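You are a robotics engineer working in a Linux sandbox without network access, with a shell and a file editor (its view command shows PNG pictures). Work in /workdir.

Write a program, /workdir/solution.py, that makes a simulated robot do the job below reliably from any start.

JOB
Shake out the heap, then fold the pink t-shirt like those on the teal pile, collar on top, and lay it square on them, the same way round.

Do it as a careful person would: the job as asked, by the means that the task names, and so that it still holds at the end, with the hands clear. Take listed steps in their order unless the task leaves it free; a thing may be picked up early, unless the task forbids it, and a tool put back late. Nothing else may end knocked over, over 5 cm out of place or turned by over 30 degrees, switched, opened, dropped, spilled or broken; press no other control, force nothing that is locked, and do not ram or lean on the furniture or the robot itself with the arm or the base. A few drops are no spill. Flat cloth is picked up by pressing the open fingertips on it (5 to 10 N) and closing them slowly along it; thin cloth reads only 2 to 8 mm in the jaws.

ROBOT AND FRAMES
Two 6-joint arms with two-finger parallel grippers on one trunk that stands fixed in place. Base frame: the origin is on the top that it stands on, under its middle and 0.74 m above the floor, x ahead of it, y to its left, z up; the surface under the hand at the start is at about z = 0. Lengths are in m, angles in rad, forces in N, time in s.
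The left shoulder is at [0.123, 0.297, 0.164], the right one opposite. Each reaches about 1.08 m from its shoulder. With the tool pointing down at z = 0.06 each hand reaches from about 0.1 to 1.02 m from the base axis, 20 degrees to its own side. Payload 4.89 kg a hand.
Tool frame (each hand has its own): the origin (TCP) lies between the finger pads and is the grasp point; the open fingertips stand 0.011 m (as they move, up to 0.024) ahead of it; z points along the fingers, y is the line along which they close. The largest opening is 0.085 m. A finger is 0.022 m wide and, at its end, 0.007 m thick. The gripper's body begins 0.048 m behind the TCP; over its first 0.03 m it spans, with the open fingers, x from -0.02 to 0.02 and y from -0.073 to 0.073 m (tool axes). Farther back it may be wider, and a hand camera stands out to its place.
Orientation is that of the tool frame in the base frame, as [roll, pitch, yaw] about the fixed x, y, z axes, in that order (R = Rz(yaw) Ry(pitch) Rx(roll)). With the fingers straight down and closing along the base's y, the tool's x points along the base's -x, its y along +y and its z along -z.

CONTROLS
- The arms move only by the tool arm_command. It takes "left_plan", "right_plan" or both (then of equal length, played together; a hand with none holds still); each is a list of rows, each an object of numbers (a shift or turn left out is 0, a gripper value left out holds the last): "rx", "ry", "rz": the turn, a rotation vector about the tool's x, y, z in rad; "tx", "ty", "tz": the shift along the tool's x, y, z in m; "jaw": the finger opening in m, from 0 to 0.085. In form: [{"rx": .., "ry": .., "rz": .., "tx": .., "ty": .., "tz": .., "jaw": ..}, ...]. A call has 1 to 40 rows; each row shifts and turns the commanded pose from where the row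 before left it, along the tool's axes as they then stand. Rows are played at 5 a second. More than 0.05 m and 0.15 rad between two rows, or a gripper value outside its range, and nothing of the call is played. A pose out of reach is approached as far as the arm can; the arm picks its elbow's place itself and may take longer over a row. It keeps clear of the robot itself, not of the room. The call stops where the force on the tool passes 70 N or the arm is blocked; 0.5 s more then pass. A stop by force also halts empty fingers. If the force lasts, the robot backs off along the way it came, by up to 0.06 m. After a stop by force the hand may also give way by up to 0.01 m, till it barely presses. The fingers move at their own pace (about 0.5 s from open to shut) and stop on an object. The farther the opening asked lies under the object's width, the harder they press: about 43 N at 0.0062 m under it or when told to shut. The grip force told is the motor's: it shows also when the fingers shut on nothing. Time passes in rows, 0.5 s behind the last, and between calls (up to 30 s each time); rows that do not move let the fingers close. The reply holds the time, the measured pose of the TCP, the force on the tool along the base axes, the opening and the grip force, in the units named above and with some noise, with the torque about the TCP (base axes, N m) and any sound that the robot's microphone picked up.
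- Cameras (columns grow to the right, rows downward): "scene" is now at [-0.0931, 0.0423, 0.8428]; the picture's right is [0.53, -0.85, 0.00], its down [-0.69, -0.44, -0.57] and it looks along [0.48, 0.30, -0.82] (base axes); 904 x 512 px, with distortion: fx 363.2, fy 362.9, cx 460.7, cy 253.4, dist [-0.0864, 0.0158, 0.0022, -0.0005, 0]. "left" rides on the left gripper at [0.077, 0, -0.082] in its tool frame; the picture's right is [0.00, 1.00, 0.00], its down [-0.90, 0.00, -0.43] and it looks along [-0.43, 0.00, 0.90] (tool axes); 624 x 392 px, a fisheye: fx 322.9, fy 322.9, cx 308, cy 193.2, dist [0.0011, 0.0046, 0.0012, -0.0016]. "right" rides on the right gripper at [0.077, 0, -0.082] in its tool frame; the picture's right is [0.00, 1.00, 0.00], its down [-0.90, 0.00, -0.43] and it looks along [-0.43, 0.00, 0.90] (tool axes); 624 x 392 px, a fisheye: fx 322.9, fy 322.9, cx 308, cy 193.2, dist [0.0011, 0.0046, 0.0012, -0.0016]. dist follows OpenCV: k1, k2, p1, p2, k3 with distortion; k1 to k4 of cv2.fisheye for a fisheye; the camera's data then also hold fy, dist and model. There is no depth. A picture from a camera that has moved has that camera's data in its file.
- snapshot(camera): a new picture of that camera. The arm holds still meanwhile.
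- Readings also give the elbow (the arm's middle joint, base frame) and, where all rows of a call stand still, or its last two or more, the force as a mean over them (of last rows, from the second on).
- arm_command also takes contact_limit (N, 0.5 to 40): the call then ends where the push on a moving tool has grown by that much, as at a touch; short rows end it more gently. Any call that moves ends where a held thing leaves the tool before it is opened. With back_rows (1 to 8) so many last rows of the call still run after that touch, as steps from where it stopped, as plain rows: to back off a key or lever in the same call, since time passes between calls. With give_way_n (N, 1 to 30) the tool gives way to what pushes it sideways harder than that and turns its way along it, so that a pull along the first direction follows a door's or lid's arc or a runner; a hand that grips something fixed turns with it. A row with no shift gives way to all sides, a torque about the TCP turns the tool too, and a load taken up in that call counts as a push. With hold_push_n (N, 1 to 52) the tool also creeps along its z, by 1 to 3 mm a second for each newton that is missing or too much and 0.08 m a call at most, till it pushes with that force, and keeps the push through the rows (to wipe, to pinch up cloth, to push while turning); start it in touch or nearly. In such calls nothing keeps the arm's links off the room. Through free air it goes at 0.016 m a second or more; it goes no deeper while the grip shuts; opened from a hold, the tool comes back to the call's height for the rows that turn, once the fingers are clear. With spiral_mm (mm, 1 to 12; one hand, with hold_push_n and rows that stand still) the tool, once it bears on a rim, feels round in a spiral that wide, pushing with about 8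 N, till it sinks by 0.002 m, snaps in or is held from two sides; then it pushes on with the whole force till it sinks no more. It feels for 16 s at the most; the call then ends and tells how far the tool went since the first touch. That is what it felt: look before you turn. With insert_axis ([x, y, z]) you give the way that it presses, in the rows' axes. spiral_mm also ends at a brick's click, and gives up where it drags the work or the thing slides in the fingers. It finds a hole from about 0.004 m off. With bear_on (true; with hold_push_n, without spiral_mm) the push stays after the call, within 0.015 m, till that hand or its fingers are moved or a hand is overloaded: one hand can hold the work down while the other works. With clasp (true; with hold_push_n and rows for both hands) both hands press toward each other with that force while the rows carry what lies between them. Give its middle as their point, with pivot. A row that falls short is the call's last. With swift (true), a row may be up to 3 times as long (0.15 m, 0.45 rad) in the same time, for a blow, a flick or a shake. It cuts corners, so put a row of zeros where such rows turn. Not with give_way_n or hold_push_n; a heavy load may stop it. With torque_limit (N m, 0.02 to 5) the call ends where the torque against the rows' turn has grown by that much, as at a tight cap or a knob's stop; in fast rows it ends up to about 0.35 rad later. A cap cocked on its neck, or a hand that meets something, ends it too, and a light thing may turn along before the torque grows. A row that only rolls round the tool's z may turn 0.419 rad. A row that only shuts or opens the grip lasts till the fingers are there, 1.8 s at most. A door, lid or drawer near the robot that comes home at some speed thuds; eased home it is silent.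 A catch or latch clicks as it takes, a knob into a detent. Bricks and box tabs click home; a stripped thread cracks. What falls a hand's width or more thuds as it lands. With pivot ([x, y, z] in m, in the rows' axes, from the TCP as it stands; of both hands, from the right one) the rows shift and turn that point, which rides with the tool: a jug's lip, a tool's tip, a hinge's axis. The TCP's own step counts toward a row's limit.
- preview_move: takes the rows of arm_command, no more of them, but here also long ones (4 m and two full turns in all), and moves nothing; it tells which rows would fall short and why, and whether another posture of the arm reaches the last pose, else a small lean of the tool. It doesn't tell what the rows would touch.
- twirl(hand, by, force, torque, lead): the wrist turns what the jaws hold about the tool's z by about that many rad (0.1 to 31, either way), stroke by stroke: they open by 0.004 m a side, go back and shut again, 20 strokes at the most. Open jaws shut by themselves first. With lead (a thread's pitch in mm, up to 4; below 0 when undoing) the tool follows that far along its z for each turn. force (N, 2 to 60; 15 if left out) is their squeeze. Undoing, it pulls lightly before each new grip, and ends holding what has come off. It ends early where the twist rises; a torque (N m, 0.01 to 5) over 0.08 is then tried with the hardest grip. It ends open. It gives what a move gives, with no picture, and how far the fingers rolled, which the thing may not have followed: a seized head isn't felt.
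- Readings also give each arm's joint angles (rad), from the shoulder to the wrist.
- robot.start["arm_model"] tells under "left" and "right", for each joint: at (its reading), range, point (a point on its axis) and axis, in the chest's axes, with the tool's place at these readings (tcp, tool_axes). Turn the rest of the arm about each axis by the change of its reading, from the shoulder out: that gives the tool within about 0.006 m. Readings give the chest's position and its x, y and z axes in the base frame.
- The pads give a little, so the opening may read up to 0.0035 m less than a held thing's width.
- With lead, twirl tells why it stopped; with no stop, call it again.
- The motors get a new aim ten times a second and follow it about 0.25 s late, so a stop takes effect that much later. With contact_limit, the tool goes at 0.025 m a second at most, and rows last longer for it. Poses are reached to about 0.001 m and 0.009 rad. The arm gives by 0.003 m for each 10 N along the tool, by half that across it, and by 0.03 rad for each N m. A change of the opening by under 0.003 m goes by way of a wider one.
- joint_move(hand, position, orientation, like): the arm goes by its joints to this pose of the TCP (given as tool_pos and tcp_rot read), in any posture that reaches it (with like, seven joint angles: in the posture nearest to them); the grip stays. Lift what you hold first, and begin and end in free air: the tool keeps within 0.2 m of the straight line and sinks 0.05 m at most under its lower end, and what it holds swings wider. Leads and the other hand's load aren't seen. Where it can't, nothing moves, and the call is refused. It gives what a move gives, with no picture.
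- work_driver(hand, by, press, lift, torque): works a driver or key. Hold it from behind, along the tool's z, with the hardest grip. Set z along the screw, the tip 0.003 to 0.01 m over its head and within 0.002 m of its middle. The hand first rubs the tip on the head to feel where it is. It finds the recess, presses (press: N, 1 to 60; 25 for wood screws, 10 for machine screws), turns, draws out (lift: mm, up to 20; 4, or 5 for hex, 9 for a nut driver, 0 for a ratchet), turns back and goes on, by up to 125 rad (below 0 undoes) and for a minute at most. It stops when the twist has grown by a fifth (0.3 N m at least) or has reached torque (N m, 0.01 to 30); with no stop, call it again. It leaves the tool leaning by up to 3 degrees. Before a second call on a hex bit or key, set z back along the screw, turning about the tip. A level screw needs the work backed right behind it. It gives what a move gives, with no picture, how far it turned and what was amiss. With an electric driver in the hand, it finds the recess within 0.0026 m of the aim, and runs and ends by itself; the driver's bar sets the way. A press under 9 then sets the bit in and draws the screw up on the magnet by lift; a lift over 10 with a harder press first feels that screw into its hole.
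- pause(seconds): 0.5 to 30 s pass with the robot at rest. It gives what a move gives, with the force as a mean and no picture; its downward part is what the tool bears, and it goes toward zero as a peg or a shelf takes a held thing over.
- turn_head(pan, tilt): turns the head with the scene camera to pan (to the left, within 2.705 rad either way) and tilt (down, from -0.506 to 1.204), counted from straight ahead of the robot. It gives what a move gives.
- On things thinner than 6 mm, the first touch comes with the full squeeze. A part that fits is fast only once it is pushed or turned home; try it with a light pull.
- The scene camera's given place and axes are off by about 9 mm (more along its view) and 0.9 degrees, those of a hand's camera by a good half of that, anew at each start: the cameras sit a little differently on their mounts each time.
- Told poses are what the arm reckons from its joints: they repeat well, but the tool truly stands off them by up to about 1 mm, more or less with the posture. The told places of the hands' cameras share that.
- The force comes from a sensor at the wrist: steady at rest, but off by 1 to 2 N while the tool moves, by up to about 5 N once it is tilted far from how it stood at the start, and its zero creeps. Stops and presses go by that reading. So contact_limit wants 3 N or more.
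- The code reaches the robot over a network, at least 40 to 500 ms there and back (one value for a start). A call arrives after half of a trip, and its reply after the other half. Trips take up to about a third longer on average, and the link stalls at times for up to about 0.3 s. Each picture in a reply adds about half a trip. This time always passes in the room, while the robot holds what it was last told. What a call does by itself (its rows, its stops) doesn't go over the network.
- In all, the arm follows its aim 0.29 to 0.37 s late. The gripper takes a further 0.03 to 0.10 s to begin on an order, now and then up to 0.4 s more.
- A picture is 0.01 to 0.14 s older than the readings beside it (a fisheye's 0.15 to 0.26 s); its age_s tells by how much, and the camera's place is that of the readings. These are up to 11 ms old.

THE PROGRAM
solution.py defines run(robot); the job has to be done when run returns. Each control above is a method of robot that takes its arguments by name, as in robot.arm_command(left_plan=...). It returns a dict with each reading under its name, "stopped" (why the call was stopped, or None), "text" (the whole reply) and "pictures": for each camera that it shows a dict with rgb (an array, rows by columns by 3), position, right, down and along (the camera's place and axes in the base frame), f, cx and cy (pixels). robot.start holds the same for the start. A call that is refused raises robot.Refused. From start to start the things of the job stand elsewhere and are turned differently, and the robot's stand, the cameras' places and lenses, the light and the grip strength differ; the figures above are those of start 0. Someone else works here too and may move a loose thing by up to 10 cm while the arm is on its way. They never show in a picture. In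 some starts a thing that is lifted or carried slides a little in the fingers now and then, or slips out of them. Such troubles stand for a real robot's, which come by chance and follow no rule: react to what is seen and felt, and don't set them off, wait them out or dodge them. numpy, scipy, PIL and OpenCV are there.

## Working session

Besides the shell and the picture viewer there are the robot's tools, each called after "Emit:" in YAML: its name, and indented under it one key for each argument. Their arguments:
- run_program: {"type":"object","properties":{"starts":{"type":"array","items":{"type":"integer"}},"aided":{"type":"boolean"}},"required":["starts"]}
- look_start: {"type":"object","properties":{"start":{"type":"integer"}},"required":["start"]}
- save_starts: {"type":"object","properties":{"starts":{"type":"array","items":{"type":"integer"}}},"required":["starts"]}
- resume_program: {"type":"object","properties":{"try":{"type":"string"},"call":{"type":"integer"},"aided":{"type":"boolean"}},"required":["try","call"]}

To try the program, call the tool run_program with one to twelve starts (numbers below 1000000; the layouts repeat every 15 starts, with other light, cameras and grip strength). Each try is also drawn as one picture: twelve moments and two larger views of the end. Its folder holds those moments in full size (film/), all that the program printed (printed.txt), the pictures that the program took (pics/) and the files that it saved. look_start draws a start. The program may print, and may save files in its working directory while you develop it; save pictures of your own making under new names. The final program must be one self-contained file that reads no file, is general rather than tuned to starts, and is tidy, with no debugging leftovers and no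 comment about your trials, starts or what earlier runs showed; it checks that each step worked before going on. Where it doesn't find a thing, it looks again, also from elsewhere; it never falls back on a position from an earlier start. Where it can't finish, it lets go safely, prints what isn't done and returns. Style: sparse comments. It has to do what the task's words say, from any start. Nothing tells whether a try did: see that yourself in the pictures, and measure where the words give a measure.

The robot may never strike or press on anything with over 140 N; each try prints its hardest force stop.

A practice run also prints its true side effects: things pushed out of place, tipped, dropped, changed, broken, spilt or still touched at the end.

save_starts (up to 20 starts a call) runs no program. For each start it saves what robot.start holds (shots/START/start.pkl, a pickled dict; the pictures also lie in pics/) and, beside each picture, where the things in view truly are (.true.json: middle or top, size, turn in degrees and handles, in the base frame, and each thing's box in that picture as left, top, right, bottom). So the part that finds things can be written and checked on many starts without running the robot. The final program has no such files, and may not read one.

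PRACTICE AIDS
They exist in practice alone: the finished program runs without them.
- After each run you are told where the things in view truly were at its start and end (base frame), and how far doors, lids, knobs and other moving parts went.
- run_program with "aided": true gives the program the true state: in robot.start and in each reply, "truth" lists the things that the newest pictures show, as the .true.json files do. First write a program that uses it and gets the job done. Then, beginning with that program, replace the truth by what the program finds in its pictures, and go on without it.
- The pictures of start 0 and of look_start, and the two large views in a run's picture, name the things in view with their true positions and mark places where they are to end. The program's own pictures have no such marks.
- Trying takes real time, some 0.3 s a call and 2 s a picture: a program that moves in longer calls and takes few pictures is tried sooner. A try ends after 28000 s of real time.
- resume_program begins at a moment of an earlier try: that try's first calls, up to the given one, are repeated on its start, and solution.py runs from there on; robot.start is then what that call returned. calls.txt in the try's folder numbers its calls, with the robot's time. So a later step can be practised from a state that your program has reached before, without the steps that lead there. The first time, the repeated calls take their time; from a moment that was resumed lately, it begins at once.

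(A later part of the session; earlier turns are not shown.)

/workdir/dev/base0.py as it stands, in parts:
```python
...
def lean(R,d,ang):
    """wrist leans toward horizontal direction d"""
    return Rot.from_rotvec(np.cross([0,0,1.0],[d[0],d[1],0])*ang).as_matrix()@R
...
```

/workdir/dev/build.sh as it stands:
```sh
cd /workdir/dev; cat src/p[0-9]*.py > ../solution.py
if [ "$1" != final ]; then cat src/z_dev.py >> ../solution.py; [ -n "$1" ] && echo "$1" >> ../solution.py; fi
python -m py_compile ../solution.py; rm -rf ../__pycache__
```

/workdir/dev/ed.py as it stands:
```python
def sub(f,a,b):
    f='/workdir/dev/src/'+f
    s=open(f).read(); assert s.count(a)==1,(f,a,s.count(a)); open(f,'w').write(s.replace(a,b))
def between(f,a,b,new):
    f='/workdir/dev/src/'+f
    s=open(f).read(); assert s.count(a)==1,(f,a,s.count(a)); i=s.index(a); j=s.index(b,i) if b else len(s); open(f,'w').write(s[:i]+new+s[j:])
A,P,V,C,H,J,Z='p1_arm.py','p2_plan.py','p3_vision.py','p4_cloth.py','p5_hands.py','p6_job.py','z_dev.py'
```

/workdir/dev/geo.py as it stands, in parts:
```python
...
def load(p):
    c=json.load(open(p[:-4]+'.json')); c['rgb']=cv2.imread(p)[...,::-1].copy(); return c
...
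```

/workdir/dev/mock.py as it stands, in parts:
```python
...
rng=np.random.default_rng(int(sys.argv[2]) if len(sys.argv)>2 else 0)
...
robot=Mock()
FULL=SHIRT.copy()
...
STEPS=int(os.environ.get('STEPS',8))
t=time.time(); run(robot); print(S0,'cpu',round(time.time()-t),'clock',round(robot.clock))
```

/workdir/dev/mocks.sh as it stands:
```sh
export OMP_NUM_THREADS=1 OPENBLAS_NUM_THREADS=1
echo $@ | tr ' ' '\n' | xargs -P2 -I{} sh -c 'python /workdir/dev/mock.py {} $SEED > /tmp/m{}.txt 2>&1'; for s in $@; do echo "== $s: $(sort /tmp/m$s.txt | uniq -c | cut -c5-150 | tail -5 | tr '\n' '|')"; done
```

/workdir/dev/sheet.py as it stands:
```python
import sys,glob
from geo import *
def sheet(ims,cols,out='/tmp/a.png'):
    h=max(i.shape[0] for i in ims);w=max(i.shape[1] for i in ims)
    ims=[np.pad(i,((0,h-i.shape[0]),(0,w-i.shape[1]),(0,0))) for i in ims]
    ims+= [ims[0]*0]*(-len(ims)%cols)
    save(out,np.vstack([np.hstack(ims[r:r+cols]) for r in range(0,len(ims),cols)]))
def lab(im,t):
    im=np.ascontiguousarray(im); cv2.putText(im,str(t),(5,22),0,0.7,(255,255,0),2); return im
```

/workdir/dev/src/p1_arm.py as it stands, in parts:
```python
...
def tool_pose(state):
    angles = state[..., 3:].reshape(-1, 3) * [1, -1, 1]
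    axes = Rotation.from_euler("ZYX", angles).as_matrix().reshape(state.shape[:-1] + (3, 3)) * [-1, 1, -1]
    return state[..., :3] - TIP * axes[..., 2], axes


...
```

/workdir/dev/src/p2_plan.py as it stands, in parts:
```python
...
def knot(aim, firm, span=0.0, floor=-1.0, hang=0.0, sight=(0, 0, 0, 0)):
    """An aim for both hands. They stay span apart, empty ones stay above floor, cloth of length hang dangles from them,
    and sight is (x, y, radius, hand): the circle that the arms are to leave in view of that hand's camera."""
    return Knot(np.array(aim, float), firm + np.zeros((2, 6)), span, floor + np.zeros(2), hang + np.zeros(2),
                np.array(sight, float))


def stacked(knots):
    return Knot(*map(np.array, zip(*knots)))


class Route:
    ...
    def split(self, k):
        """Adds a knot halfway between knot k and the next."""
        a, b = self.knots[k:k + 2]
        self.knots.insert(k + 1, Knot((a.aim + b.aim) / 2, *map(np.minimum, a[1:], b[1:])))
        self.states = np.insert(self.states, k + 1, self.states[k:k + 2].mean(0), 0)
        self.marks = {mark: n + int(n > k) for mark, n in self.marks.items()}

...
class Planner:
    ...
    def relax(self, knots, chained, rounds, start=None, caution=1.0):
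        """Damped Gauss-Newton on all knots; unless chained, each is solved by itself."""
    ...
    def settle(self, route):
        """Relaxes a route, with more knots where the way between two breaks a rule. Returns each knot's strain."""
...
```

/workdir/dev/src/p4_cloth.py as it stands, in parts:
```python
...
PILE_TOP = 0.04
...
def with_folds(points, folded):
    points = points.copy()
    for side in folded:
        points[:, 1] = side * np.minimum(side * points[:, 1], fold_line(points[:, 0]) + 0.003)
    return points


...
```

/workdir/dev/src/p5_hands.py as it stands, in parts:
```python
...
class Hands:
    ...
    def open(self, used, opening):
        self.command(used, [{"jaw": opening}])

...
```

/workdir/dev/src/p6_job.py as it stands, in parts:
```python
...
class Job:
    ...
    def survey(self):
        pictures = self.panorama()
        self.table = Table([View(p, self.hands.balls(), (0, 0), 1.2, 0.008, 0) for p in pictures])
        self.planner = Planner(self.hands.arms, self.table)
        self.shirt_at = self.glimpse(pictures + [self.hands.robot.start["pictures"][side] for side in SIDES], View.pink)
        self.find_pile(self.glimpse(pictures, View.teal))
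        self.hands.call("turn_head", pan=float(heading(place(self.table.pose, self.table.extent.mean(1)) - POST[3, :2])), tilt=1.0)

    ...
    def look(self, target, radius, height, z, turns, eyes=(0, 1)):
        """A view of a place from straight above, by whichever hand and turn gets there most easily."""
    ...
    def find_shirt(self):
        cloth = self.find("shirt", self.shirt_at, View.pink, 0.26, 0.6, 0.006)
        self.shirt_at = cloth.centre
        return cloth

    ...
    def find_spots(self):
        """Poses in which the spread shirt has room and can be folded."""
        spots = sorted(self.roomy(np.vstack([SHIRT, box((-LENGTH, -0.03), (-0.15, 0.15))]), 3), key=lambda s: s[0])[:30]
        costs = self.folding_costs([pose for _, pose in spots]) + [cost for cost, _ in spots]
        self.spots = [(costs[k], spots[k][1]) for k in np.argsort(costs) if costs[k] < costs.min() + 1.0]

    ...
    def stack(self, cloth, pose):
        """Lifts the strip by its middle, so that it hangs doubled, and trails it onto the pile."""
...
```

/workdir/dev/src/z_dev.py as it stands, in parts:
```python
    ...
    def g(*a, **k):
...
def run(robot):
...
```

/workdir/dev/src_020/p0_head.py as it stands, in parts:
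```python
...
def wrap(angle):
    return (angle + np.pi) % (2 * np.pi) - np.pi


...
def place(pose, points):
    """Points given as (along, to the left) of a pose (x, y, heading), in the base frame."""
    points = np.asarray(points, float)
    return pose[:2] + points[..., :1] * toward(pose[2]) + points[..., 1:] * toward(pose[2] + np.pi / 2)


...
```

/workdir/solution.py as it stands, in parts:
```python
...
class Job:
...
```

```bash
cd /workdir/dev; python - <<'EOF'
import glob,re,collections,numpy as np,pickle,json
D=collections.defaultdict(list)
for d in sorted(glob.glob('/workdir/runs/0*')):
    try: log=open(d+'/log.txt').read()
    except: continue
    m=re.findall(r'< pile_pose \((\[.*?\])',log)
    if m:
        p=np.array(eval(m[-1])); c=p[:2]-0.108*np.array([np.cos(p[2]),np.sin(p[2])])
        D[int(d.split('start')[1])%15].append((d[-13:].split('/')[-1],np.round(np.r_[c,(p[2]+np.pi)%(2*np.pi)-np.pi],3).tolist()))
for k in sorted(D): print(k,D[k][-3:])
EOF
ls /workdir/shots; ls /workdir/shots/5/pics; python -c "
import json;print(json.load(open('/workdir/shots/5/pics/000_scene.true.json')))" | cut -c1-1500
```

```text
0 [('016_start0', [0.13, -0.177, -0.168]), ('020_start0', [0.13, -0.178, -0.167]), ('022_start15', [0.129, -0.173, -0.165])]
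1 [('016_start1', [0.11, -0.208, -0.348]), ('020_start1', [0.109, -0.206, -0.348]), ('022_start16', [0.106, -0.208, -0.333])]
2 [('019_start2', [0.064, -0.191, 0.039])]
3 [('019_start3', [0.16, -0.194, -0.168]), ('020_start3', [0.161, -0.198, -0.171]), ('022_start18', [0.163, -0.192, -0.178])]
4 [('019_start4', [0.115, -0.209, 0.055])]
5 [('016_start5', [-0.027, -0.185, 0.034]), ('019_start5', [-0.027, -0.185, 0.036]), ('022_start20', [-0.026, -0.183, 0.029])]
6 [('019_start6', [0.162, -0.213, 0.065])]
7 [('019_start7', [0.341, -0.005, -2.439]), ('020_start7', [0.336, -0.003, -2.433]), ('022_start22', [0.33, 0.009, -2.458])]
8 [('016_start8', [0.021, -0.195, 0.016]), ('020_start8', [0.028, -0.193, 0.018]), ('022_start23', [0.021, -0.188, 0.014])]
9 [('019_start9', [0.097, -0.204, 0.159]), ('020_start9', [0.105, -0.201, 0.157]), ('022_start24', [0.098, -0.195, 0.159])]
10 [('020_start10', [0.036, -0.183, -0.195]), ('022_start25', [0.037, -0.174, -0.204])]
11 [('016_start11', [0.261, 0.045, -2.872]), ('019_start11', [0.262, 0.044, -2.871]), ('022_start26', [0.263, 0.037, -2.881])]
12 [('016_start12', [0.285, 0.03, -2.122]), ('020_start12', [0.286, 0.03, -2.124]), ('022_start27', [0.275, 0.031, -2.124])]
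13 [('020_start13', [0.083, -0.178, -0.226]), ('022_start28', [0.087, -0.185, -0.229])]
14 [('016_start14', [0.263, 0.055, -2.596]), ('020_start14', [0.264, 0.061, -2.593]), ('022_start29', [0.269, 0.061, -2.581])]
0
1
10
11
12
13
14
2
3
4
5
6
7
8
9
000_left.json
000_left.png
000_left.true.json
000_right.json
000_right.png
000_right.true.json
000_scene.json
000_scene.png
000_scene.true.json
{'time_s': 0.0, 'things': [{'name': 'pink t-shirt', 'centre': [0.279, 0.415, 0.032], 'corners': [[0.176, 0.428, 0.011], [0.317, 0.296, 0.012], [0.386, 0.383, 0.006], [0.217, 0.519, 0.004]], 'top_z': 0.108, 'own_corners': [[0.193, 0.41, 0.002], [0.271, 0.42, 0.001], [0.316, 0.311, 0.001], [0.23, 0.495, 0.001]], 'lies_open': 0.21, 'neck': [0.365, 0.378, 0.002], 'box': [428, 306, 456, 364]}, {'name': 'stick pin leaflet', 'centre': [0.474, 0.815, 0.353], 'size': [0.42, 0.193, 0.265], 'yaw': -90.0, 'tilt': 0, 'foot_top_z': [0.22, 0.485], 'box': [230, 18, 402, 209]}]}
```

```bash
cd /workdir/dev; python - <<'EOF'
s=open('mock.py').read()
a=s.index('PILES={'); b=s.index('rng=')
s=s[:a]+'''PILES={0:(0.129,-0.173,-0.165),1:(0.106,-0.208,-0.34),2:(0.064,-0.188,0.039),3:(0.163,-0.192,-0.175),4:(0.115,-0.205,0.055),5:(-0.026,-0.183,0.03),6:(0.162,-0.21,0.065),7:(0.333,0.004,-2.45),8:(0.021,-0.188,0.014),
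 9:(0.098,-0.195,0.159),10:(0.037,-0.174,-0.204),11:(0.263,0.037,-2.881),12:(0.275,0.031,-2.124),13:(0.087,-0.183,-0.229),14:(0.269,0.061,-2.581)}
'''+s[b:]
s=s.replace("t=time.time(); run(robot)","if os.environ.get('EXTRA'): exec(open(os.environ['EXTRA']).read()); sys.exit()\nt=time.time(); run(robot)")
open('mock.py','w').write(s)
EOF
cat > tstack.py <<'EOF'
class Got(Exception): pass
def _take(self,route,*a,**k): raise Got(route)
job=Job(robot); job.survey(); job.find_spots(); Job.take=_take
pile0=job.pile.copy(); out=[]; T=time.time()
for n in range(int(os.environ.get('N',5))):
    cost,spot=job.spots[min(n//2,len(job.spots)-1)]
    pose=spot+rng.normal(0,[0.012,0.012,0.04]); job.pile=pile0+rng.normal(0,[0.004,0.004,0.01])
    robot.cloth=place(pose,with_folds(FULL,[1,-1])); job.shirt_at=place(pose,[-0.2,0]); cloth=job.find_shirt()
    job.look(place(job.pile,[-0.11,0]),0.16,0.5,PILE_TOP,np.arange(-2,3)*np.pi/3)
    t=time.time()
    try: job.stack(cloth,pose)
    except Got as g:
        r=g.args[0]; st=r.states; lean=np.degrees(np.arccos(-tool_pose(st[r.marks['down']])[1][:,2,2]))
        off=np.linalg.norm((st[r.marks['down']]-r.knots[r.marks['down']-r.marks['hover']].aim)[:,:3],axis=1).max()
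        out.append(f'{np.degrees(wrap(pose[2]-job.pile[2])):4.0f} c{r.cost:.2f} s{r.strain*1000:.0f} l{lean[0]:.0f},{lean[1]:.0f} o{off*1000:.0f} {time.time()-t:.0f}s')
    except NoWay: out.append(f'{np.degrees(wrap(pose[2]-job.pile[2])):4.0f} NOWAY')
print(' |'.join(out))
EOF
sed -i 's/cut -c5-150/cut -c9-220/' mocks.sh; time EXTRA=/workdir/dev/tstack.py WHY=1 sh mocks.sh 0 1 2 3 4 5 6 7 8 9 10 11 12 13 14
```

```text
== 0:   10 c0.46 s1 l24,6 o1 1s |   9 c0.45 s2 l23,5 o0 1s |  31 c0.46 s3 l25,5 o1 1s |  35 c0.52 s4 l24,6 o1 1s | -36 c0.72 s6 l29,13 o1 2s|
== 1:   20 c0.66 s5 l25,9 o0 2s |  19 c1.03 s5 l32,13 o1 6s | -26 c0.85 s3 l31,13 o1 2s | -22 c0.86 s7 l31,13 o1 5s |  19 c1.03 s4 l32,13 o1 1s|
== 2:   20 c0.83 s5 l19,22 o2 5s |  19 c0.77 s5 l20,18 o2 8s |  -4 c0.73 s3 l19,22 o2 3s |   0 c0.71 s4 l32,13 o1 6s |  19 c0.77 s5 l25,13 o2 9s|
== 3:  -13 c0.45 s5 l32,7 o1 1s | -14 c0.48 s6 l30,6 o1 1s | -14 c0.45 s6 l32,8 o1 1s | -10 c0.41 s4 l32,7 o1 1s |   9 c0.45 s3 l31,6 o1 1s|
== 4:   19 c0.75 s3 l28,22 o2 2s |  18 c0.66 s5 l27,21 o2 2s |  -5 c0.79 s4 l28,22 o2 2s |  -1 c0.68 s3 l27,22 o2 1s |  18 c0.73 s5 l28,21 o2 1s|
== 5:   22 c1.23 s7 l28,25 o2 11s |  21 c2.20 s7 l39,26 o3 8s |  -2 c1.73 s6 l29,22 o2 11s |   3 c1.21 s8 l44,16 o4 7s |  -1 NOWAY|
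== 6:   -4 c0.70 s2 l51,18 o1 6s |  -5 c0.48 s4 l38,12 o1 1s |  -6 c0.53 s5 l40,14 o1 2s |  -1 c2.57 s8 l30,44 o4 3s |  17 c0.51 s4 l38,13 o1 1s|
== 7:    6 c0.40 s0 l12,16 o1 1s |   5 c0.44 s1 l12,16 o1 1s | -18 c0.68 s3 l12,16 o0 1s | -14 c0.78 s7 l19,25 o1 5s | -18 c0.47 s0 l12,16 o1 1s|
== 8:   21 c0.80 s4 l23,18 o2 4s |  20 c1.13 s5 l34,7 o3 6s |  -3 c0.89 s6 l34,9 o3 6s |   2 c0.87 s5 l35,9 o3 4s |  -2 c0.77 s7 l23,18 o2 4s|
== 9:  -11 c0.65 s3 l23,23 o2 1s | -12 c0.63 s3 l22,22 o2 1s |  11 c0.67 s4 l23,24 o2 1s |  15 c0.66 s3 l23,23 o2 1s | -12 c0.64 s3 l22,23 o2 1s|
== 10:   13 c0.62 s3 l23,15 o2 5s |  12 c0.63 s6 l25,12 o2 6s | -33 c0.60 s3 l21,19 o2 8s | -29 c0.64 s3 l25,12 o2 9s | -10 c0.74 s7 l25,18 o2 4s|
== 11:  -14 c0.65 s5 l12,14 o0 13s | -15 c0.71 s6 l19,23 o0 7s | -16 c0.73 s7 l18,23 o0 6s | -11 c0.86 s7 l19,22 o0 14s |  30 c0.51 s0 l12,14 o0 1s|
== 12:  -14 c0.33 s0 l12,14 o0 1s | -15 c0.35 s0 l12,14 o0 1s | -38 c0.43 s4 l19,22 o0 5s | -33 c0.37 s0 l12,14 o0 1s | -37 c0.46 s3 l12,14 o0 2s|
== 13:   14 c0.61 s6 l17,11 o1 1s |  13 c0.94 s3 l33,7 o2 1s |  12 c0.56 s5 l17,11 o1 1s |  17 c0.58 s3 l17,11 o1 1s |  35 c0.57 s2 l17,11 o1 1s|
== 14:  -32 c0.53 s8 l12,13 o0 1s | -33 c0.60 s1 l12,13 o0 2s | -10 c0.67 s7 l19,22 o0 3s |  -6 c0.56 s2 l19,23 o0 2s | -10 c0.63 s7 l12,13 o0 3s|
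real	3m24.685s
user	6m29.525s
sys	0m3.215s
```

```bash
cd /workdir/dev; cp -r src src_023pre; cat > /tmp/e.py <<'EOF'
import sys; sys.path.insert(0,'/workdir/dev')
from ed import *
between(P,'''    def plan(self, route, retries=0):''','''            scatter = self''','''    def march(self, route):
        """States found knot by knot, each from the one before, so that no arm jumps through an obstacle."""
        states = [route.states[0]]
        for last, this in zip(route.knots, route.knots[1:]):
            guess = states[-1] + (this.aim - last.aim) / 2
            for aim in ((last.aim + this.aim) / 2, this.aim):
                state = self.relax([this._replace(aim=aim)], False, 4, guess)[0][0]
                guess = state + (this.aim - last.aim) / 2
            states.append(state)
        return np.array(states)

    def plan(self, route, retries=0):
        """Whether the route can be gone. Each retry begins from the best of many postures at the most strained knot."""
        if not route.given:
            aims = stacked(route.knots).aim
            winding = [arm.winding(aims[:, i]) for i, arm in enumerate(self.arms)]
            for k in route.knots:
                k.aim[:, 3] -= winding
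        if route.states is None:
            route.states = stacked(route.knots).aim
            if self.settle(route).max() > self.ALLOWED and route.cost < 20:
                route.states = self.march(route)
        for left in range(retries, -1, -1):
            strain = self.settle(route)
            route.strain, worst, index = strain.max(), strain.argmax(), np.arange(len(strain))
            if route.strain < self.ALLOWED or not left:
                return route.strain < self.ALLOWED
''')
EOF
python /tmp/e.py;  time EXTRA=/workdir/dev/tstack.py WHY=1 sh mocks.sh 5 2 6 8 10 11
```

```text
== 5:   22 c0.88 s7 l23,26 o3 5s |  21 c0.90 s6 l24,26 o2 6s |  -2 c0.89 s5 l25,24 o3 2s |   3 c1.41 s5 l52,8 o3 3s |  -1 c1.50 s7 l43,11 o2 4s|
== 2:   20 c0.83 s7 l30,15 o2 4s |  19 c0.70 s2 l24,14 o2 5s |  -4 c0.70 s2 l26,14 o2 3s |   0 c0.62 s3 l25,14 o2 4s |  19 c0.68 s3 l27,16 o2 3s|
== 6:   -4 c0.83 s4 l45,13 o1 4s |  -5 c0.48 s4 l38,12 o1 1s |  -6 c0.53 s5 l40,14 o1 2s |  -1 c1.19 s4 l49,10 o1 4s |  17 c0.51 s4 l38,13 o1 1s|
== 8:   21 c0.76 s4 l34,7 o3 3s |  20 c0.76 s5 l32,7 o2 3s |  -3 c0.76 s5 l33,6 o3 2s |   2 c0.77 s3 l34,6 o3 3s |  -2 c0.77 s6 l36,9 o2 3s|
== 10:   13 c0.58 s2 l25,10 o2 2s |  12 c0.60 s3 l24,11 o2 2s | -33 c0.61 s4 l25,11 o1 2s | -29 c0.59 s3 l25,11 o2 7s | -10 c0.58 s3 l24,11 o2 2s|
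== 11:  -14 c0.57 s1 l12,13 o0 3s | -15 c0.58 s2 l12,13 o0 3s | -16 c0.73 s7 l18,23 o0 8s | -11 c0.90 s7 l20,22 o1 25s |  30 c0.51 s0 l12,14 o0 1s|
real	1m44.223s
user	2m59.104s
sys	0m1.461s
```

```bash
cd /workdir/dev; sh build.sh "STEPS, STACKINGS = 11, 1
VARIANTS = {n + 15 * k: v for n in (31, 38, 44) for k, v in enumerate([{}, dict(PULL=0.03), dict(INSET=0.035), dict(FOLD_LINE=0.092, INSET=0.041)])}"; cp -r src src_023
```

```text
(no output)
```

Emit:
run_program:
  starts: [31,38,44,46,53,59,61,68,74,76,83,89]
  aided: true

```text
start 31: the program ran to its end; ended at 235 s after 130 calls; force stops 0; side effects: none; picture: runs/023_start31/film.png
truly, at the start (base frame, m): pink t-shirt middle [0.323, 0.31, 0.032], its own corners (two of the hem, then the upper outer ends) [[0.238, 0.319, 0.002], [0.317, 0.316, 0.001], [0.342, 0.201, 0.001], [0.29, 0.397, 0.001]], the middle of its top edge [0.402, 0.258, 0.002], 21% lying open; stick pin leaflet middle [0.574, 0.815, 0.353], turned -90.0 degrees
truly, at the end (base frame, m): pink t-shirt middle [0.104, -0.206, 0.057], its own corners (two of the hem, then the upper outer ends) [[0.19, -0.224, 0.048], [0.17, -0.282, 0.052], [0.162, -0.212, 0.065], [0.145, -0.244, 0.058]], the middle of its top edge [0.2, -0.243, 0.043], 27% lying open; folded teal t-shirt middle [0.104, -0.208, 0.031], turned -110.0 degrees; folded teal t-shirt middle [0.113, -0.205, 0.01], turned -112.0 degrees
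The shirt lies folded on the pile.

start 38: the program ran to its end; ended at 227 s after 127 calls; force stops 0; side effects: none; picture: runs/023_start38/film.png
truly, at the start (base frame, m): pink t-shirt middle [0.309, 0.282, 0.032], its own corners (two of the hem, then the upper outer ends) [[0.223, 0.278, 0.002], [0.302, 0.287, 0.001], [0.344, 0.178, 0.001], [0.262, 0.363, 0.001]], the middle of its top edge [0.394, 0.243, 0.002], 21% lying open; stick pin leaflet middle [0.524, 0.765, 0.353], turned -90.0 degrees
truly, at the end (base frame, m): pink t-shirt middle [0.018, -0.191, 0.056], its own corners (two of the hem, then the upper outer ends) [[0.108, -0.175, 0.055], [0.085, -0.241, 0.056], [0.078, -0.171, 0.064], [0.07, -0.211, 0.05]], the middle of its top edge [0.124, -0.198, 0.043], 27% lying open; folded teal t-shirt middle [0.022, -0.189, 0.031], turned -89.0 degrees; folded teal t-shirt middle [0.032, -0.185, 0.01], turned -91.0 degrees
Not done: the shirt lies on the pile, but not neatly

start 44: the program ran to its end; ended at 528 s after 273 calls; force stops 0; side effects: none; picture: runs/023_start44/film.png
truly, at the start (base frame, m): pink t-shirt middle [0.519, -0.528, 0.032], its own corners (two of the hem, then the upper outer ends) [[0.583, -0.471, 0.002], [0.527, -0.527, 0.002], [0.426, -0.468, 0.001], [0.606, -0.562, 0.001]], the middle of its top edge [0.427, -0.551, 0.002], 21% lying open; folded teal t-shirt middle [0.267, 0.057, 0.031], turned 121.0 degrees; folded teal t-shirt middle [0.259, 0.051, 0.01], turned 119.0 degrees
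truly, at the end (base frame, m): pink t-shirt middle [0.426, -0.192, 0.008], its own corners (two of the hem, then the upper outer ends) [[0.674, -0.152, 0.002], [0.493, 0.063, 0.012], [0.247, -0.162, 0.008], [0.466, -0.392, 0.001]], the middle of its top edge [0.266, -0.306, 0.002], 83% lying open; folded teal t-shirt middle [0.267, 0.057, 0.031], turned 121.0 degrees; folded teal t-shirt middle [0.259, 0.051, 0.01], turned 119.0 degrees
Not done: the shirt doesn't lie neatly folded on the pile

start 46: the program ran to its end; ended at 265 s after 131 calls; force stops 0; side effects: none; picture: runs/023_start46/film.png
truly, at the start (base frame, m): pink t-shirt middle [0.323, 0.31, 0.032], its own corners (two of the hem, then the upper outer ends) [[0.238, 0.319, 0.002], [0.317, 0.316, 0.001], [0.342, 0.201, 0.001], [0.29, 0.397, 0.001]], the middle of its top edge [0.402, 0.258, 0.002], 21% lying open; stick pin leaflet middle [0.574, 0.815, 0.353], turned -90.0 degrees
truly, at the end (base frame, m): pink t-shirt middle [0.104, -0.205, 0.054], its own corners (two of the hem, then the upper outer ends) [[0.217, -0.221, 0.05], [0.179, -0.297, 0.054], [0.152, -0.203, 0.054], [0.15, -0.244, 0.047]], the middle of its top edge [0.198, -0.244, 0.053], 27% lying open; folded teal t-shirt middle [0.104, -0.208, 0.031], turned -110.0 degrees; folded teal t-shirt middle [0.113, -0.205, 0.01], turned -112.0 degrees
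Not done: the shirt lies on the pile, but not neatly

start 53: the program ran to its end; ended at 213 s after 126 calls; force stops 0; side effects: none; picture: runs/023_start53/film.png
truly, at the start (base frame, m): pink t-shirt middle [0.309, 0.282, 0.032], its own corners (two of the hem, then the upper outer ends) [[0.223, 0.278, 0.002], [0.302, 0.287, 0.001], [0.344, 0.178, 0.001], [0.262, 0.363, 0.001]], the middle of its top edge [0.394, 0.243, 0.002], 21% lying open; stick pin leaflet middle [0.524, 0.765, 0.353], turned -90.0 degrees
truly, at the end (base frame, m): pink t-shirt middle [0.015, -0.189, 0.055], its own corners (two of the hem, then the upper outer ends) [[0.125, -0.168, 0.052], [0.128, -0.219, 0.051], [0.056, -0.152, 0.063], [0.068, -0.235, 0.051]], the middle of its top edge [0.11, -0.175, 0.053], 26% lying open; folded teal t-shirt middle [0.022, -0.189, 0.031], turned -89.0 degrees; folded teal t-shirt middle [0.032, -0.185, 0.01], turned -91.0 degrees
The shirt lies folded on the pile.

start 59: the program ran to its end; ended at 229 s after 132 calls; force stops 0; side effects: none; picture: runs/023_start59/film.png
truly, at the start (base frame, m): pink t-shirt middle [0.519, -0.528, 0.032], its own corners (two of the hem, then the upper outer ends) [[0.583, -0.471, 0.002], [0.527, -0.527, 0.002], [0.426, -0.468, 0.001], [0.606, -0.562, 0.001]], the middle of its top edge [0.427, -0.551, 0.002], 21% lying open; folded teal t-shirt middle [0.267, 0.057, 0.031], turned 121.0 degrees; folded teal t-shirt middle [0.259, 0.051, 0.01], turned 119.0 degrees; stick pin leaflet middle [0.666, -0.982, 0.353], turned 135.0 degrees
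truly, at the end (base frame, m): pink t-shirt middle [0.271, 0.054, 0.056], its own corners (two of the hem, then the upper outer ends) [[0.197, -0.033, 0.047], [0.167, 0.03, 0.049], [0.26, 0.009, 0.07], [0.206, 0.057, 0.058]], the middle of its top edge [0.182, 0.001, 0.047], 26% lying open; folded teal t-shirt middle [0.267, 0.057, 0.031], turned 121.0 degrees; folded teal t-shirt middle [0.259, 0.051, 0.01], turned 119.0 degrees
The shirt lies folded on the pile.

start 61: the program ran to its end; ended at 216 s after 136 calls; force stops 0; side effects: none; picture: runs/023_start61/film.png
truly, at the start (base frame, m): pink t-shirt middle [0.323, 0.31, 0.032], its own corners (two of the hem, then the upper outer ends) [[0.238, 0.319, 0.002], [0.317, 0.316, 0.001], [0.342, 0.201, 0.001], [0.29, 0.397, 0.001]], the middle of its top edge [0.402, 0.258, 0.002], 21% lying open; stick pin leaflet middle [0.574, 0.815, 0.353], turned -90.0 degrees
truly, at the end (base frame, m): pink t-shirt middle [0.103, -0.205, 0.055], its own corners (two of the hem, then the upper outer ends) [[0.182, -0.208, 0.061], [0.169, -0.288, 0.047], [0.151, -0.203, 0.054], [0.137, -0.253, 0.055]], the middle of its top edge [0.205, -0.232, 0.046], 27% lying open; folded teal t-shirt middle [0.104, -0.208, 0.031], turned -110.0 degrees; folded teal t-shirt middle [0.113, -0.205, 0.01], turned -112.0 degrees
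The shirt lies folded on the pile.

start 68: the program ran to its end; ended at 271 s after 131 calls; force stops 0; side effects: none; picture: runs/023_start68/film.png
truly, at the start (base frame, m): pink t-shirt middle [0.309, 0.282, 0.032], its own corners (two of the hem, then the upper outer ends) [[0.223, 0.278, 0.002], [0.302, 0.287, 0.001], [0.344, 0.178, 0.001], [0.262, 0.363, 0.001]], the middle of its top edge [0.394, 0.243, 0.002], 21% lying open; stick pin leaflet middle [0.524, 0.765, 0.353], turned -90.0 degrees; charm display leaflet middle [0.524, 0.765, 0.053], turned -90.0 degrees
truly, at the end (base frame, m): pink t-shirt middle [0.018, -0.188, 0.056], its own corners (two of the hem, then the upper outer ends) [[0.114, -0.158, 0.049], [0.103, -0.234, 0.05], [0.07, -0.166, 0.063], [0.061, -0.224, 0.051]], the middle of its top edge [0.121, -0.182, 0.045], 27% lying open; folded teal t-shirt middle [0.022, -0.189, 0.031], turned -89.0 degrees; folded teal t-shirt middle [0.032, -0.185, 0.01], turned -91.0 degrees
The shirt lies folded on the pile.

start 74: the program ran to its end; ended at 238 s after 130 calls; force stops 0; side effects: none; picture: runs/023_start74/film.png
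truly, at the start (base frame, m): pink t-shirt middle [0.519, -0.528, 0.032], its own corners (two of the hem, then the upper outer ends) [[0.583, -0.471, 0.002], [0.527, -0.527, 0.002], [0.426, -0.468, 0.001], [0.606, -0.562, 0.001]], the middle of its top edge [0.427, -0.551, 0.002], 21% lying open; folded teal t-shirt middle [0.267, 0.057, 0.031], turned 121.0 degrees; folded teal t-shirt middle [0.259, 0.051, 0.01], turned 119.0 degrees
truly, at the end (base frame, m): pink t-shirt middle [0.266, 0.064, 0.058], its own corners (two of the hem, then the upper outer ends) [[0.205, 0.004, 0.069], [0.173, 0.067, 0.069], [0.212, 0.022, 0.058], [0.215, 0.035, 0.048]], the middle of its top edge [0.177, 0.007, 0.056], 26% lying open; folded teal t-shirt middle [0.267, 0.057, 0.031], turned 121.0 degrees; folded teal t-shirt middle [0.259, 0.051, 0.01], turned 119.0 degrees
The shirt lies folded on the pile.

start 76: the program ran to its end; ended at 254 s after 128 calls; force stops 0; side effects: none; picture: runs/023_start76/film.png
truly, at the start (base frame, m): pink t-shirt middle [0.323, 0.31, 0.032], its own corners (two of the hem, then the upper outer ends) [[0.238, 0.319, 0.002], [0.317, 0.316, 0.001], [0.342, 0.201, 0.001], [0.29, 0.397, 0.001]], the middle of its top edge [0.402, 0.258, 0.002], 21% lying open; stick pin leaflet middle [0.574, 0.815, 0.353], turned -90.0 degrees; charm display leaflet middle [0.574, 0.815, 0.053], turned -90.0 degrees
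truly, at the end (base frame, m): pink t-shirt middle [0.095, -0.204, 0.055], its own corners (two of the hem, then the upper outer ends) [[0.177, -0.203, 0.071], [0.174, -0.309, 0.06], [0.155, -0.228, 0.053], [0.144, -0.231, 0.047]], the middle of its top edge [0.187, -0.234, 0.054], 28% lying open; folded teal t-shirt middle [0.104, -0.208, 0.031], turned -110.0 degrees; folded teal t-shirt middle [0.113, -0.205, 0.01], turned -112.0 degrees
Not done: the shirt lies on the pile, but not neatly

start 83: the program ran to its end; ended at 234 s after 135 calls; force stops 0; side effects: none; picture: runs/023_start83/film.png
truly, at the start (base frame, m): pink t-shirt middle [0.309, 0.282, 0.032], its own corners (two of the hem, then the upper outer ends) [[0.223, 0.278, 0.002], [0.302, 0.287, 0.001], [0.344, 0.178, 0.001], [0.262, 0.363, 0.001]], the middle of its top edge [0.394, 0.243, 0.002], 21% lying open; stick pin leaflet middle [0.524, 0.765, 0.353], turned -90.0 degrees; charm display leaflet middle [0.524, 0.765, 0.053], turned -90.0 degrees
truly, at the end (base frame, m): pink t-shirt middle [0.023, -0.186, 0.057], its own corners (two of the hem, then the upper outer ends) [[0.126, -0.119, 0.048], [0.111, -0.238, 0.049], [0.087, -0.177, 0.065], [0.08, -0.175, 0.057]], the middle of its top edge [0.124, -0.186, 0.045], 29% lying open; folded teal t-shirt middle [0.022, -0.189, 0.031], turned -89.0 degrees; folded teal t-shirt middle [0.032, -0.185, 0.01], turned -91.0 degrees
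Not done: the shirt lies on the pile, but not neatly

start 89: the program ran to its end; ended at 250 s after 135 calls; force stops 0; side effects: none; picture: runs/023_start89/film.png
truly, at the start (base frame, m): pink t-shirt middle [0.519, -0.528, 0.032], its own corners (two of the hem, then the upper outer ends) [[0.583, -0.471, 0.002], [0.527, -0.527, 0.002], [0.426, -0.468, 0.001], [0.606, -0.562, 0.001]], the middle of its top edge [0.427, -0.551, 0.002], 21% lying open; folded teal t-shirt middle [0.267, 0.057, 0.031], turned 121.0 degrees; folded teal t-shirt middle [0.259, 0.051, 0.01], turned 119.0 degrees
truly, at the end (base frame, m): pink t-shirt middle [0.268, 0.079, 0.057], its own corners (two of the hem, then the upper outer ends) [[0.194, 0.028, 0.046], [0.174, 0.062, 0.051], [0.198, 0.08, 0.068], [0.233, 0.06, 0.06]], the middle of its top edge [0.178, 0.046, 0.045], 27% lying open; folded teal t-shirt middle [0.267, 0.057, 0.031], turned 121.0 degrees; folded teal t-shirt middle [0.259, 0.051, 0.01], turned 119.0 degrees
Not done: the shirt lies on the pile, but not neatly
```

```bash
cd /workdir/dev; python sm.py 023; python ev.py 023; python strip.py 023; cp /tmp/a.png /tmp/strip.png; python zoom.py 380 4 023_start{31,46,61,76,38,53,68,83,59,74,89}:-1 2>&1 | tail -3; cat zoom.py
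```

```text
023_31: #1 #2 m12.1 CORNERS (2.9,1.9) s0.40 #3 #4 m2.6 HEM (3.1,3.1) (5.3,4.1) s0.27 #5 m0.6 SIDE (5.5,5.3) #6 m0.6 SIDE (6.0,4.3) #7 m0.4 #8 STACK (6.5,7.7) #9 U0.67
023_38: #1 #2 m12.3 CORNERS (6.0,2.0) s0.41 #3 #4 m2.6 HEM (4.8,4.4) s0.27 #5 m0.6 SIDE (3.6,6.8) #6 m0.8 SIDE (3.6,3.2) #7 m0.3 #8 STACK (8.4,7.6) #9 U1.04
023_44: #1 #2 m12.4 CORNERS (4.0,2.3) s0.39 #3 #4 m2.8 HEM (4.9,4.9) s0.26 #5 m1.7 CORNERS (4.3,2.9) s0.39 #6 m3.1 HEM (4.9,3.2) (4.3,6.5) s0.26 #7 m1.9 CORNERS (2.9,4.3) s0.41 #8 m2.6 CORNERS (7.2,3.6) s0.41 #9 m3.9 CORNERS (3.2,6.8) s0.45 #10 m3.1 CORNERS (7.2,2.0) s0.44 #11 m3.0 HEM (4.3,4.3) s0.27 #12 m1.6 HEM (4.0,7.2) s0.24 #13 m1.2 HEM (4.9,4.0) s0.24
023_46: #1 #2 m12.0 CORNERS (5.5,2.3) s0.41 #3 #4 m2.7 HEM (4.7,4.7) s0.26 #5 m0.5 SIDE (5.9,5.9) #6 m0.7 SIDE (5.5,6.2) #7 m0.3 #8 STACK (8.2,8.2) #9 U1.01
023_53: #1 #2 m11.9 CORNERS (2.8,2.1) s0.48 #3 #4 m2.8 HEM (3.8,4.6) s0.27 #5 m0.7 SIDE (5.9,5.9) #6 m0.5 SIDE (5.3,3.2) #7 m0.3 #8 STACK (8.4,7.7) #9 U0.95
023_59: #1 #2 m12.0 CORNERS (5.7,2.4) s0.42 #3 #4 m2.6 HEM (3.9,3.9) s0.27 #5 m0.6 SIDE (4.8,5.1) #6 m0.6 SIDE (5.7,5.7) #7 m0.4 #8 STACK (8.4,7.2) #9 U0.70
023_61: #1 #2 m11.9 CORNERS (1.8,5.3) s0.42 #3 #4 m2.8 HEM (3.8,3.8) s0.26 #5 m0.6 SIDE (5.3,4.9) #6 m0.3 SIDE (5.6,5.9) #7 m0.3 #8 STACK (7.7,7.3) #9 U0.73
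023_68: #1 #2 m12.0 CORNERS (1.7,3.1) s0.43 #3 #4 m2.6 HEM (3.1,2.4) (4.1,3.1) (3.1,3.1) s0.27 #5 m0.5 SIDE (3.6,6.0) #6 m0.7 SIDE (3.1,6.0) #7 m0.4 #8 STACK (6.7,7.7) #9 U0.90
023_74: #1 #2 m12.1 CORNERS (1.6,4.3) s0.42 #3 #4 m2.8 HEM (3.2,4.9) (5.7,4.9) s0.26 #5 m0.6 SIDE (3.2,3.5) #6 m0.8 SIDE (3.5,3.2) #7 m0.4 #8 STACK (8.4,5.9) #9 U0.99
023_76: #1 #2 m12.2 CORNERS (2.1,3.6) s0.41 #3 #4 m2.6 HEM (5.3,5.3) s0.28 #5 m0.5 SIDE (3.6,6.3) #6 m0.7 SIDE (3.2,6.1) #7 m0.3 #8 STACK (7.6,7.6) #9 U1.52
023_83: #1 #2 m11.8 CORNERS (1.2,2.5) (5.3,2.5) s0.40 #3 #4 m2.8 HEM (3.7,3.7) s0.26 #5 m0.6 SIDE (4.0,4.7) #6 m0.4 SIDE (4.0,5.3) #7 m0.3 #8 STACK (4.3,6.5) #9 U2.02
023_89: #1 #2 m12.1 CORNERS (3.6,0.7) (3.6,7.2) s0.39 #3 #4 m2.8 HEM (3.6,3.6) s0.26 #5 m0.7 SIDE (5.6,5.6) #6 m0.7 SIDE (5.9,3.2) #7 m0.5 #8 STACK (7.6,5.9) #9 U1.30
023/ 31 W  189  164 y   12    5 xback  -98  -98 neck  102   -0 hemx   86   87 top 80 | seen x -110  112 y  -98  104 | pile err    2    1    1
023/ 38 W  193  158 y  -21    5 xback -104 -105 neck  102  -11 hemx   86   62 top 76 | seen x -112  111 y -113   96 | pile err    1    2   -0
023_start44 not on pile
023/ 46 W  181  149 y   -0   12 xback -108  -96 neck  101   -2 hemx  111  101 top 80 | seen x -108  116 y -107  103 | pile err    2    3    0
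023/ 53 W  184  150 y   15   -5 xback  -99 -117 neck   88   12 hemx  103  105 top 87 | seen x -118  111 y  -93  108 | pile err    1    1    0
023/ 59 W  196  153 y    4   -0 xback -102 -104 neck  102    4 hemx  106  100 top 79 | seen x -110  115 y  -93  104 | pile err    0    0    1
023/ 61 W  172  154 y   10    8 xback  -99 -101 neck  103   12 hemx   73   88 top 79 | seen x -108  118 y  -98  102 | pile err    2    1    0
023/ 68 W  202  155 y   -7    5 xback -105 -101 neck   99    5 hemx   93   80 top 76 | seen x -109  115 y -109   97 | pile err    0    2   -0
023/ 74 W  206  154 y  -13   -4 xback -106 -100 neck  103   -3 hemx   80   75 top 82 | seen x -105  116 y -119   86 | pile err    1   -6    0
023/ 76 W  201  164 y   -3    9 xback -110 -109 neck   87    4 hemx   67  100 top 82 | seen x -118  104 y -112  111 | pile err    1    3    0
023/ 83 W  232  170 y    3   -2 xback  -97  -99 neck  102    1 hemx  105   88 top 77 | seen x -110  117 y -114  120 | pile err    2   -0    1
023/ 89 W  203  157 y  -29   -7 xback -106  -92 neck   82  -36 hemx   78   77 top 82 | seen x -117   99 y -121   80 | pile err    2    1    1
023/ 31 L   92   88   83   78   71 R  -92  -84  -79  -76  -77 W  183  172  163  155  148 len -434 hem  -11    2 top   30 ->   14  -47
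023/ 38 L   95   87   83   81   78 R  -88  -85  -80  -75  -72 W  183  172  162  156  150 len -433 hem   -2    8 top   30 ->   12  -53
023_start44 none
023/ 46 L   91   87   85   81   78 R  -89  -82  -79  -76  -80 W  179  169  164  158  158 len -435 hem  -10  -14 top   28 ->   26  -58
023/ 53 L   93   87   82   77   71 R  -94  -85  -75  -75  -76 W  187  172  156  152  148 len -443 hem  -18   -4 top   30 ->   19  -32
023/ 59 L   87   82   81   79   79 R  -86  -83  -82  -79  -77 W  173  165  163  158  156 len -442 hem    1   -9 top   31 ->   41  -28
023/ 61 L   91   87   85   84   77 R  -88  -83  -74  -74  -74 W  179  170  160  158  150 len -437 hem   -6    2 top   30 ->   27  -53
023/ 68 L   87   83   83   81   76 R  -96  -90  -86  -82  -79 W  183  173  169  163  155 len -436 hem   -3  -14 top   26 ->   29  -46
023/ 74 L   85   82   80   75   72 R  -94  -85  -77  -73  -71 W  179  167  157  148  143 len -438 hem  -12   11 top   33 ->   13  -57
023/ 76 L   97   93   89   85   80 R  -94  -86  -78  -79  -82 W  191  179  166  164  161 len -441 hem    7  -16 top   27 ->   30  -71
023/ 83 L   98   93   90   88   81 R  -93  -89  -88  -87  -85 W  191  183  178  175  166 len -442 hem   -1  -30 top   30 ->   68  -51
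023/ 89 L   97   89   85   82   77 R  -95  -87  -79  -74  -75 W  191  177  164  156  152 len -436 hem   -1    5 top   28 ->  -13  -52
from why import *
from sheet import sheet,lab
import re
def looks(run):
    """pictures by number -> pkl"""
    out={}
    for l in open(f'/workdir/runs/{run}/log.txt'):
        m=re.match(r'\[\s*(\d+) .*picture (\d+) Patch\(area \S+ at \[(\S+), (\S+)\]',l)
        if m:
            fs=[f for f in sorted(glob.glob(f'/workdir/runs/{run}/look*.pkl')) if int(f[-7:-4])<=int(m[1])]
            out[int(m[2])]=(fs[-1],np.array([float(m[3]),float(m[4])]))
    return out
def view_of(run,n,half=0.4,step=0.0015,z=None):
    L=looks(run); n=n if n>0 else max(L)+1+n; f,c=L[n]; cam,balls,a,k=pickle.load(open(f,'rb'))
    return View(cam,balls,c,half,step,z=a[3] if z is None else z)
def show(v): return np.ascontiguousarray(np.clip(v.rgb,0,255).astype(np.uint8)[::-1,::-1])
def px(view,p):
    n=view.xy.shape[0]; c=(np.asarray(p)-view.origin)/view.step
    return np.int32(np.round(np.stack([n-1-c[...,1],n-1-c[...,0]],-1)))
if __name__=='__main__':
    size,cols=int(sys.argv[1]),int(sys.argv[2]); ims=[]
    for a in sys.argv[3:]:
        run,ns=a.split(':')
        for n in ns.split(','):
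            v=view_of(run,int(n)); P=Patch.find(v,v.pink())
            half=0.16 if P is None or P.area<0.052 else 0.26
            v=view_of(run,int(n),half,2*half/size); im=show(v)
            if half<0.2:
                pl=[l for l in open(f'/workdir/runs/{run}/log.txt') if '< pile_pose' in l]
                if pl:
                    p=np.array(eval(re.search(r'\((\[.*?\])',pl[-1])[1])); cv2.polylines(im,[px(v,place(p,FOLDED))],True,(255,255,0),1,cv2.LINE_AA)
            ims.append(lab(im,run.split('start')[1]+':'+n))
    sheet(ims,cols)
```

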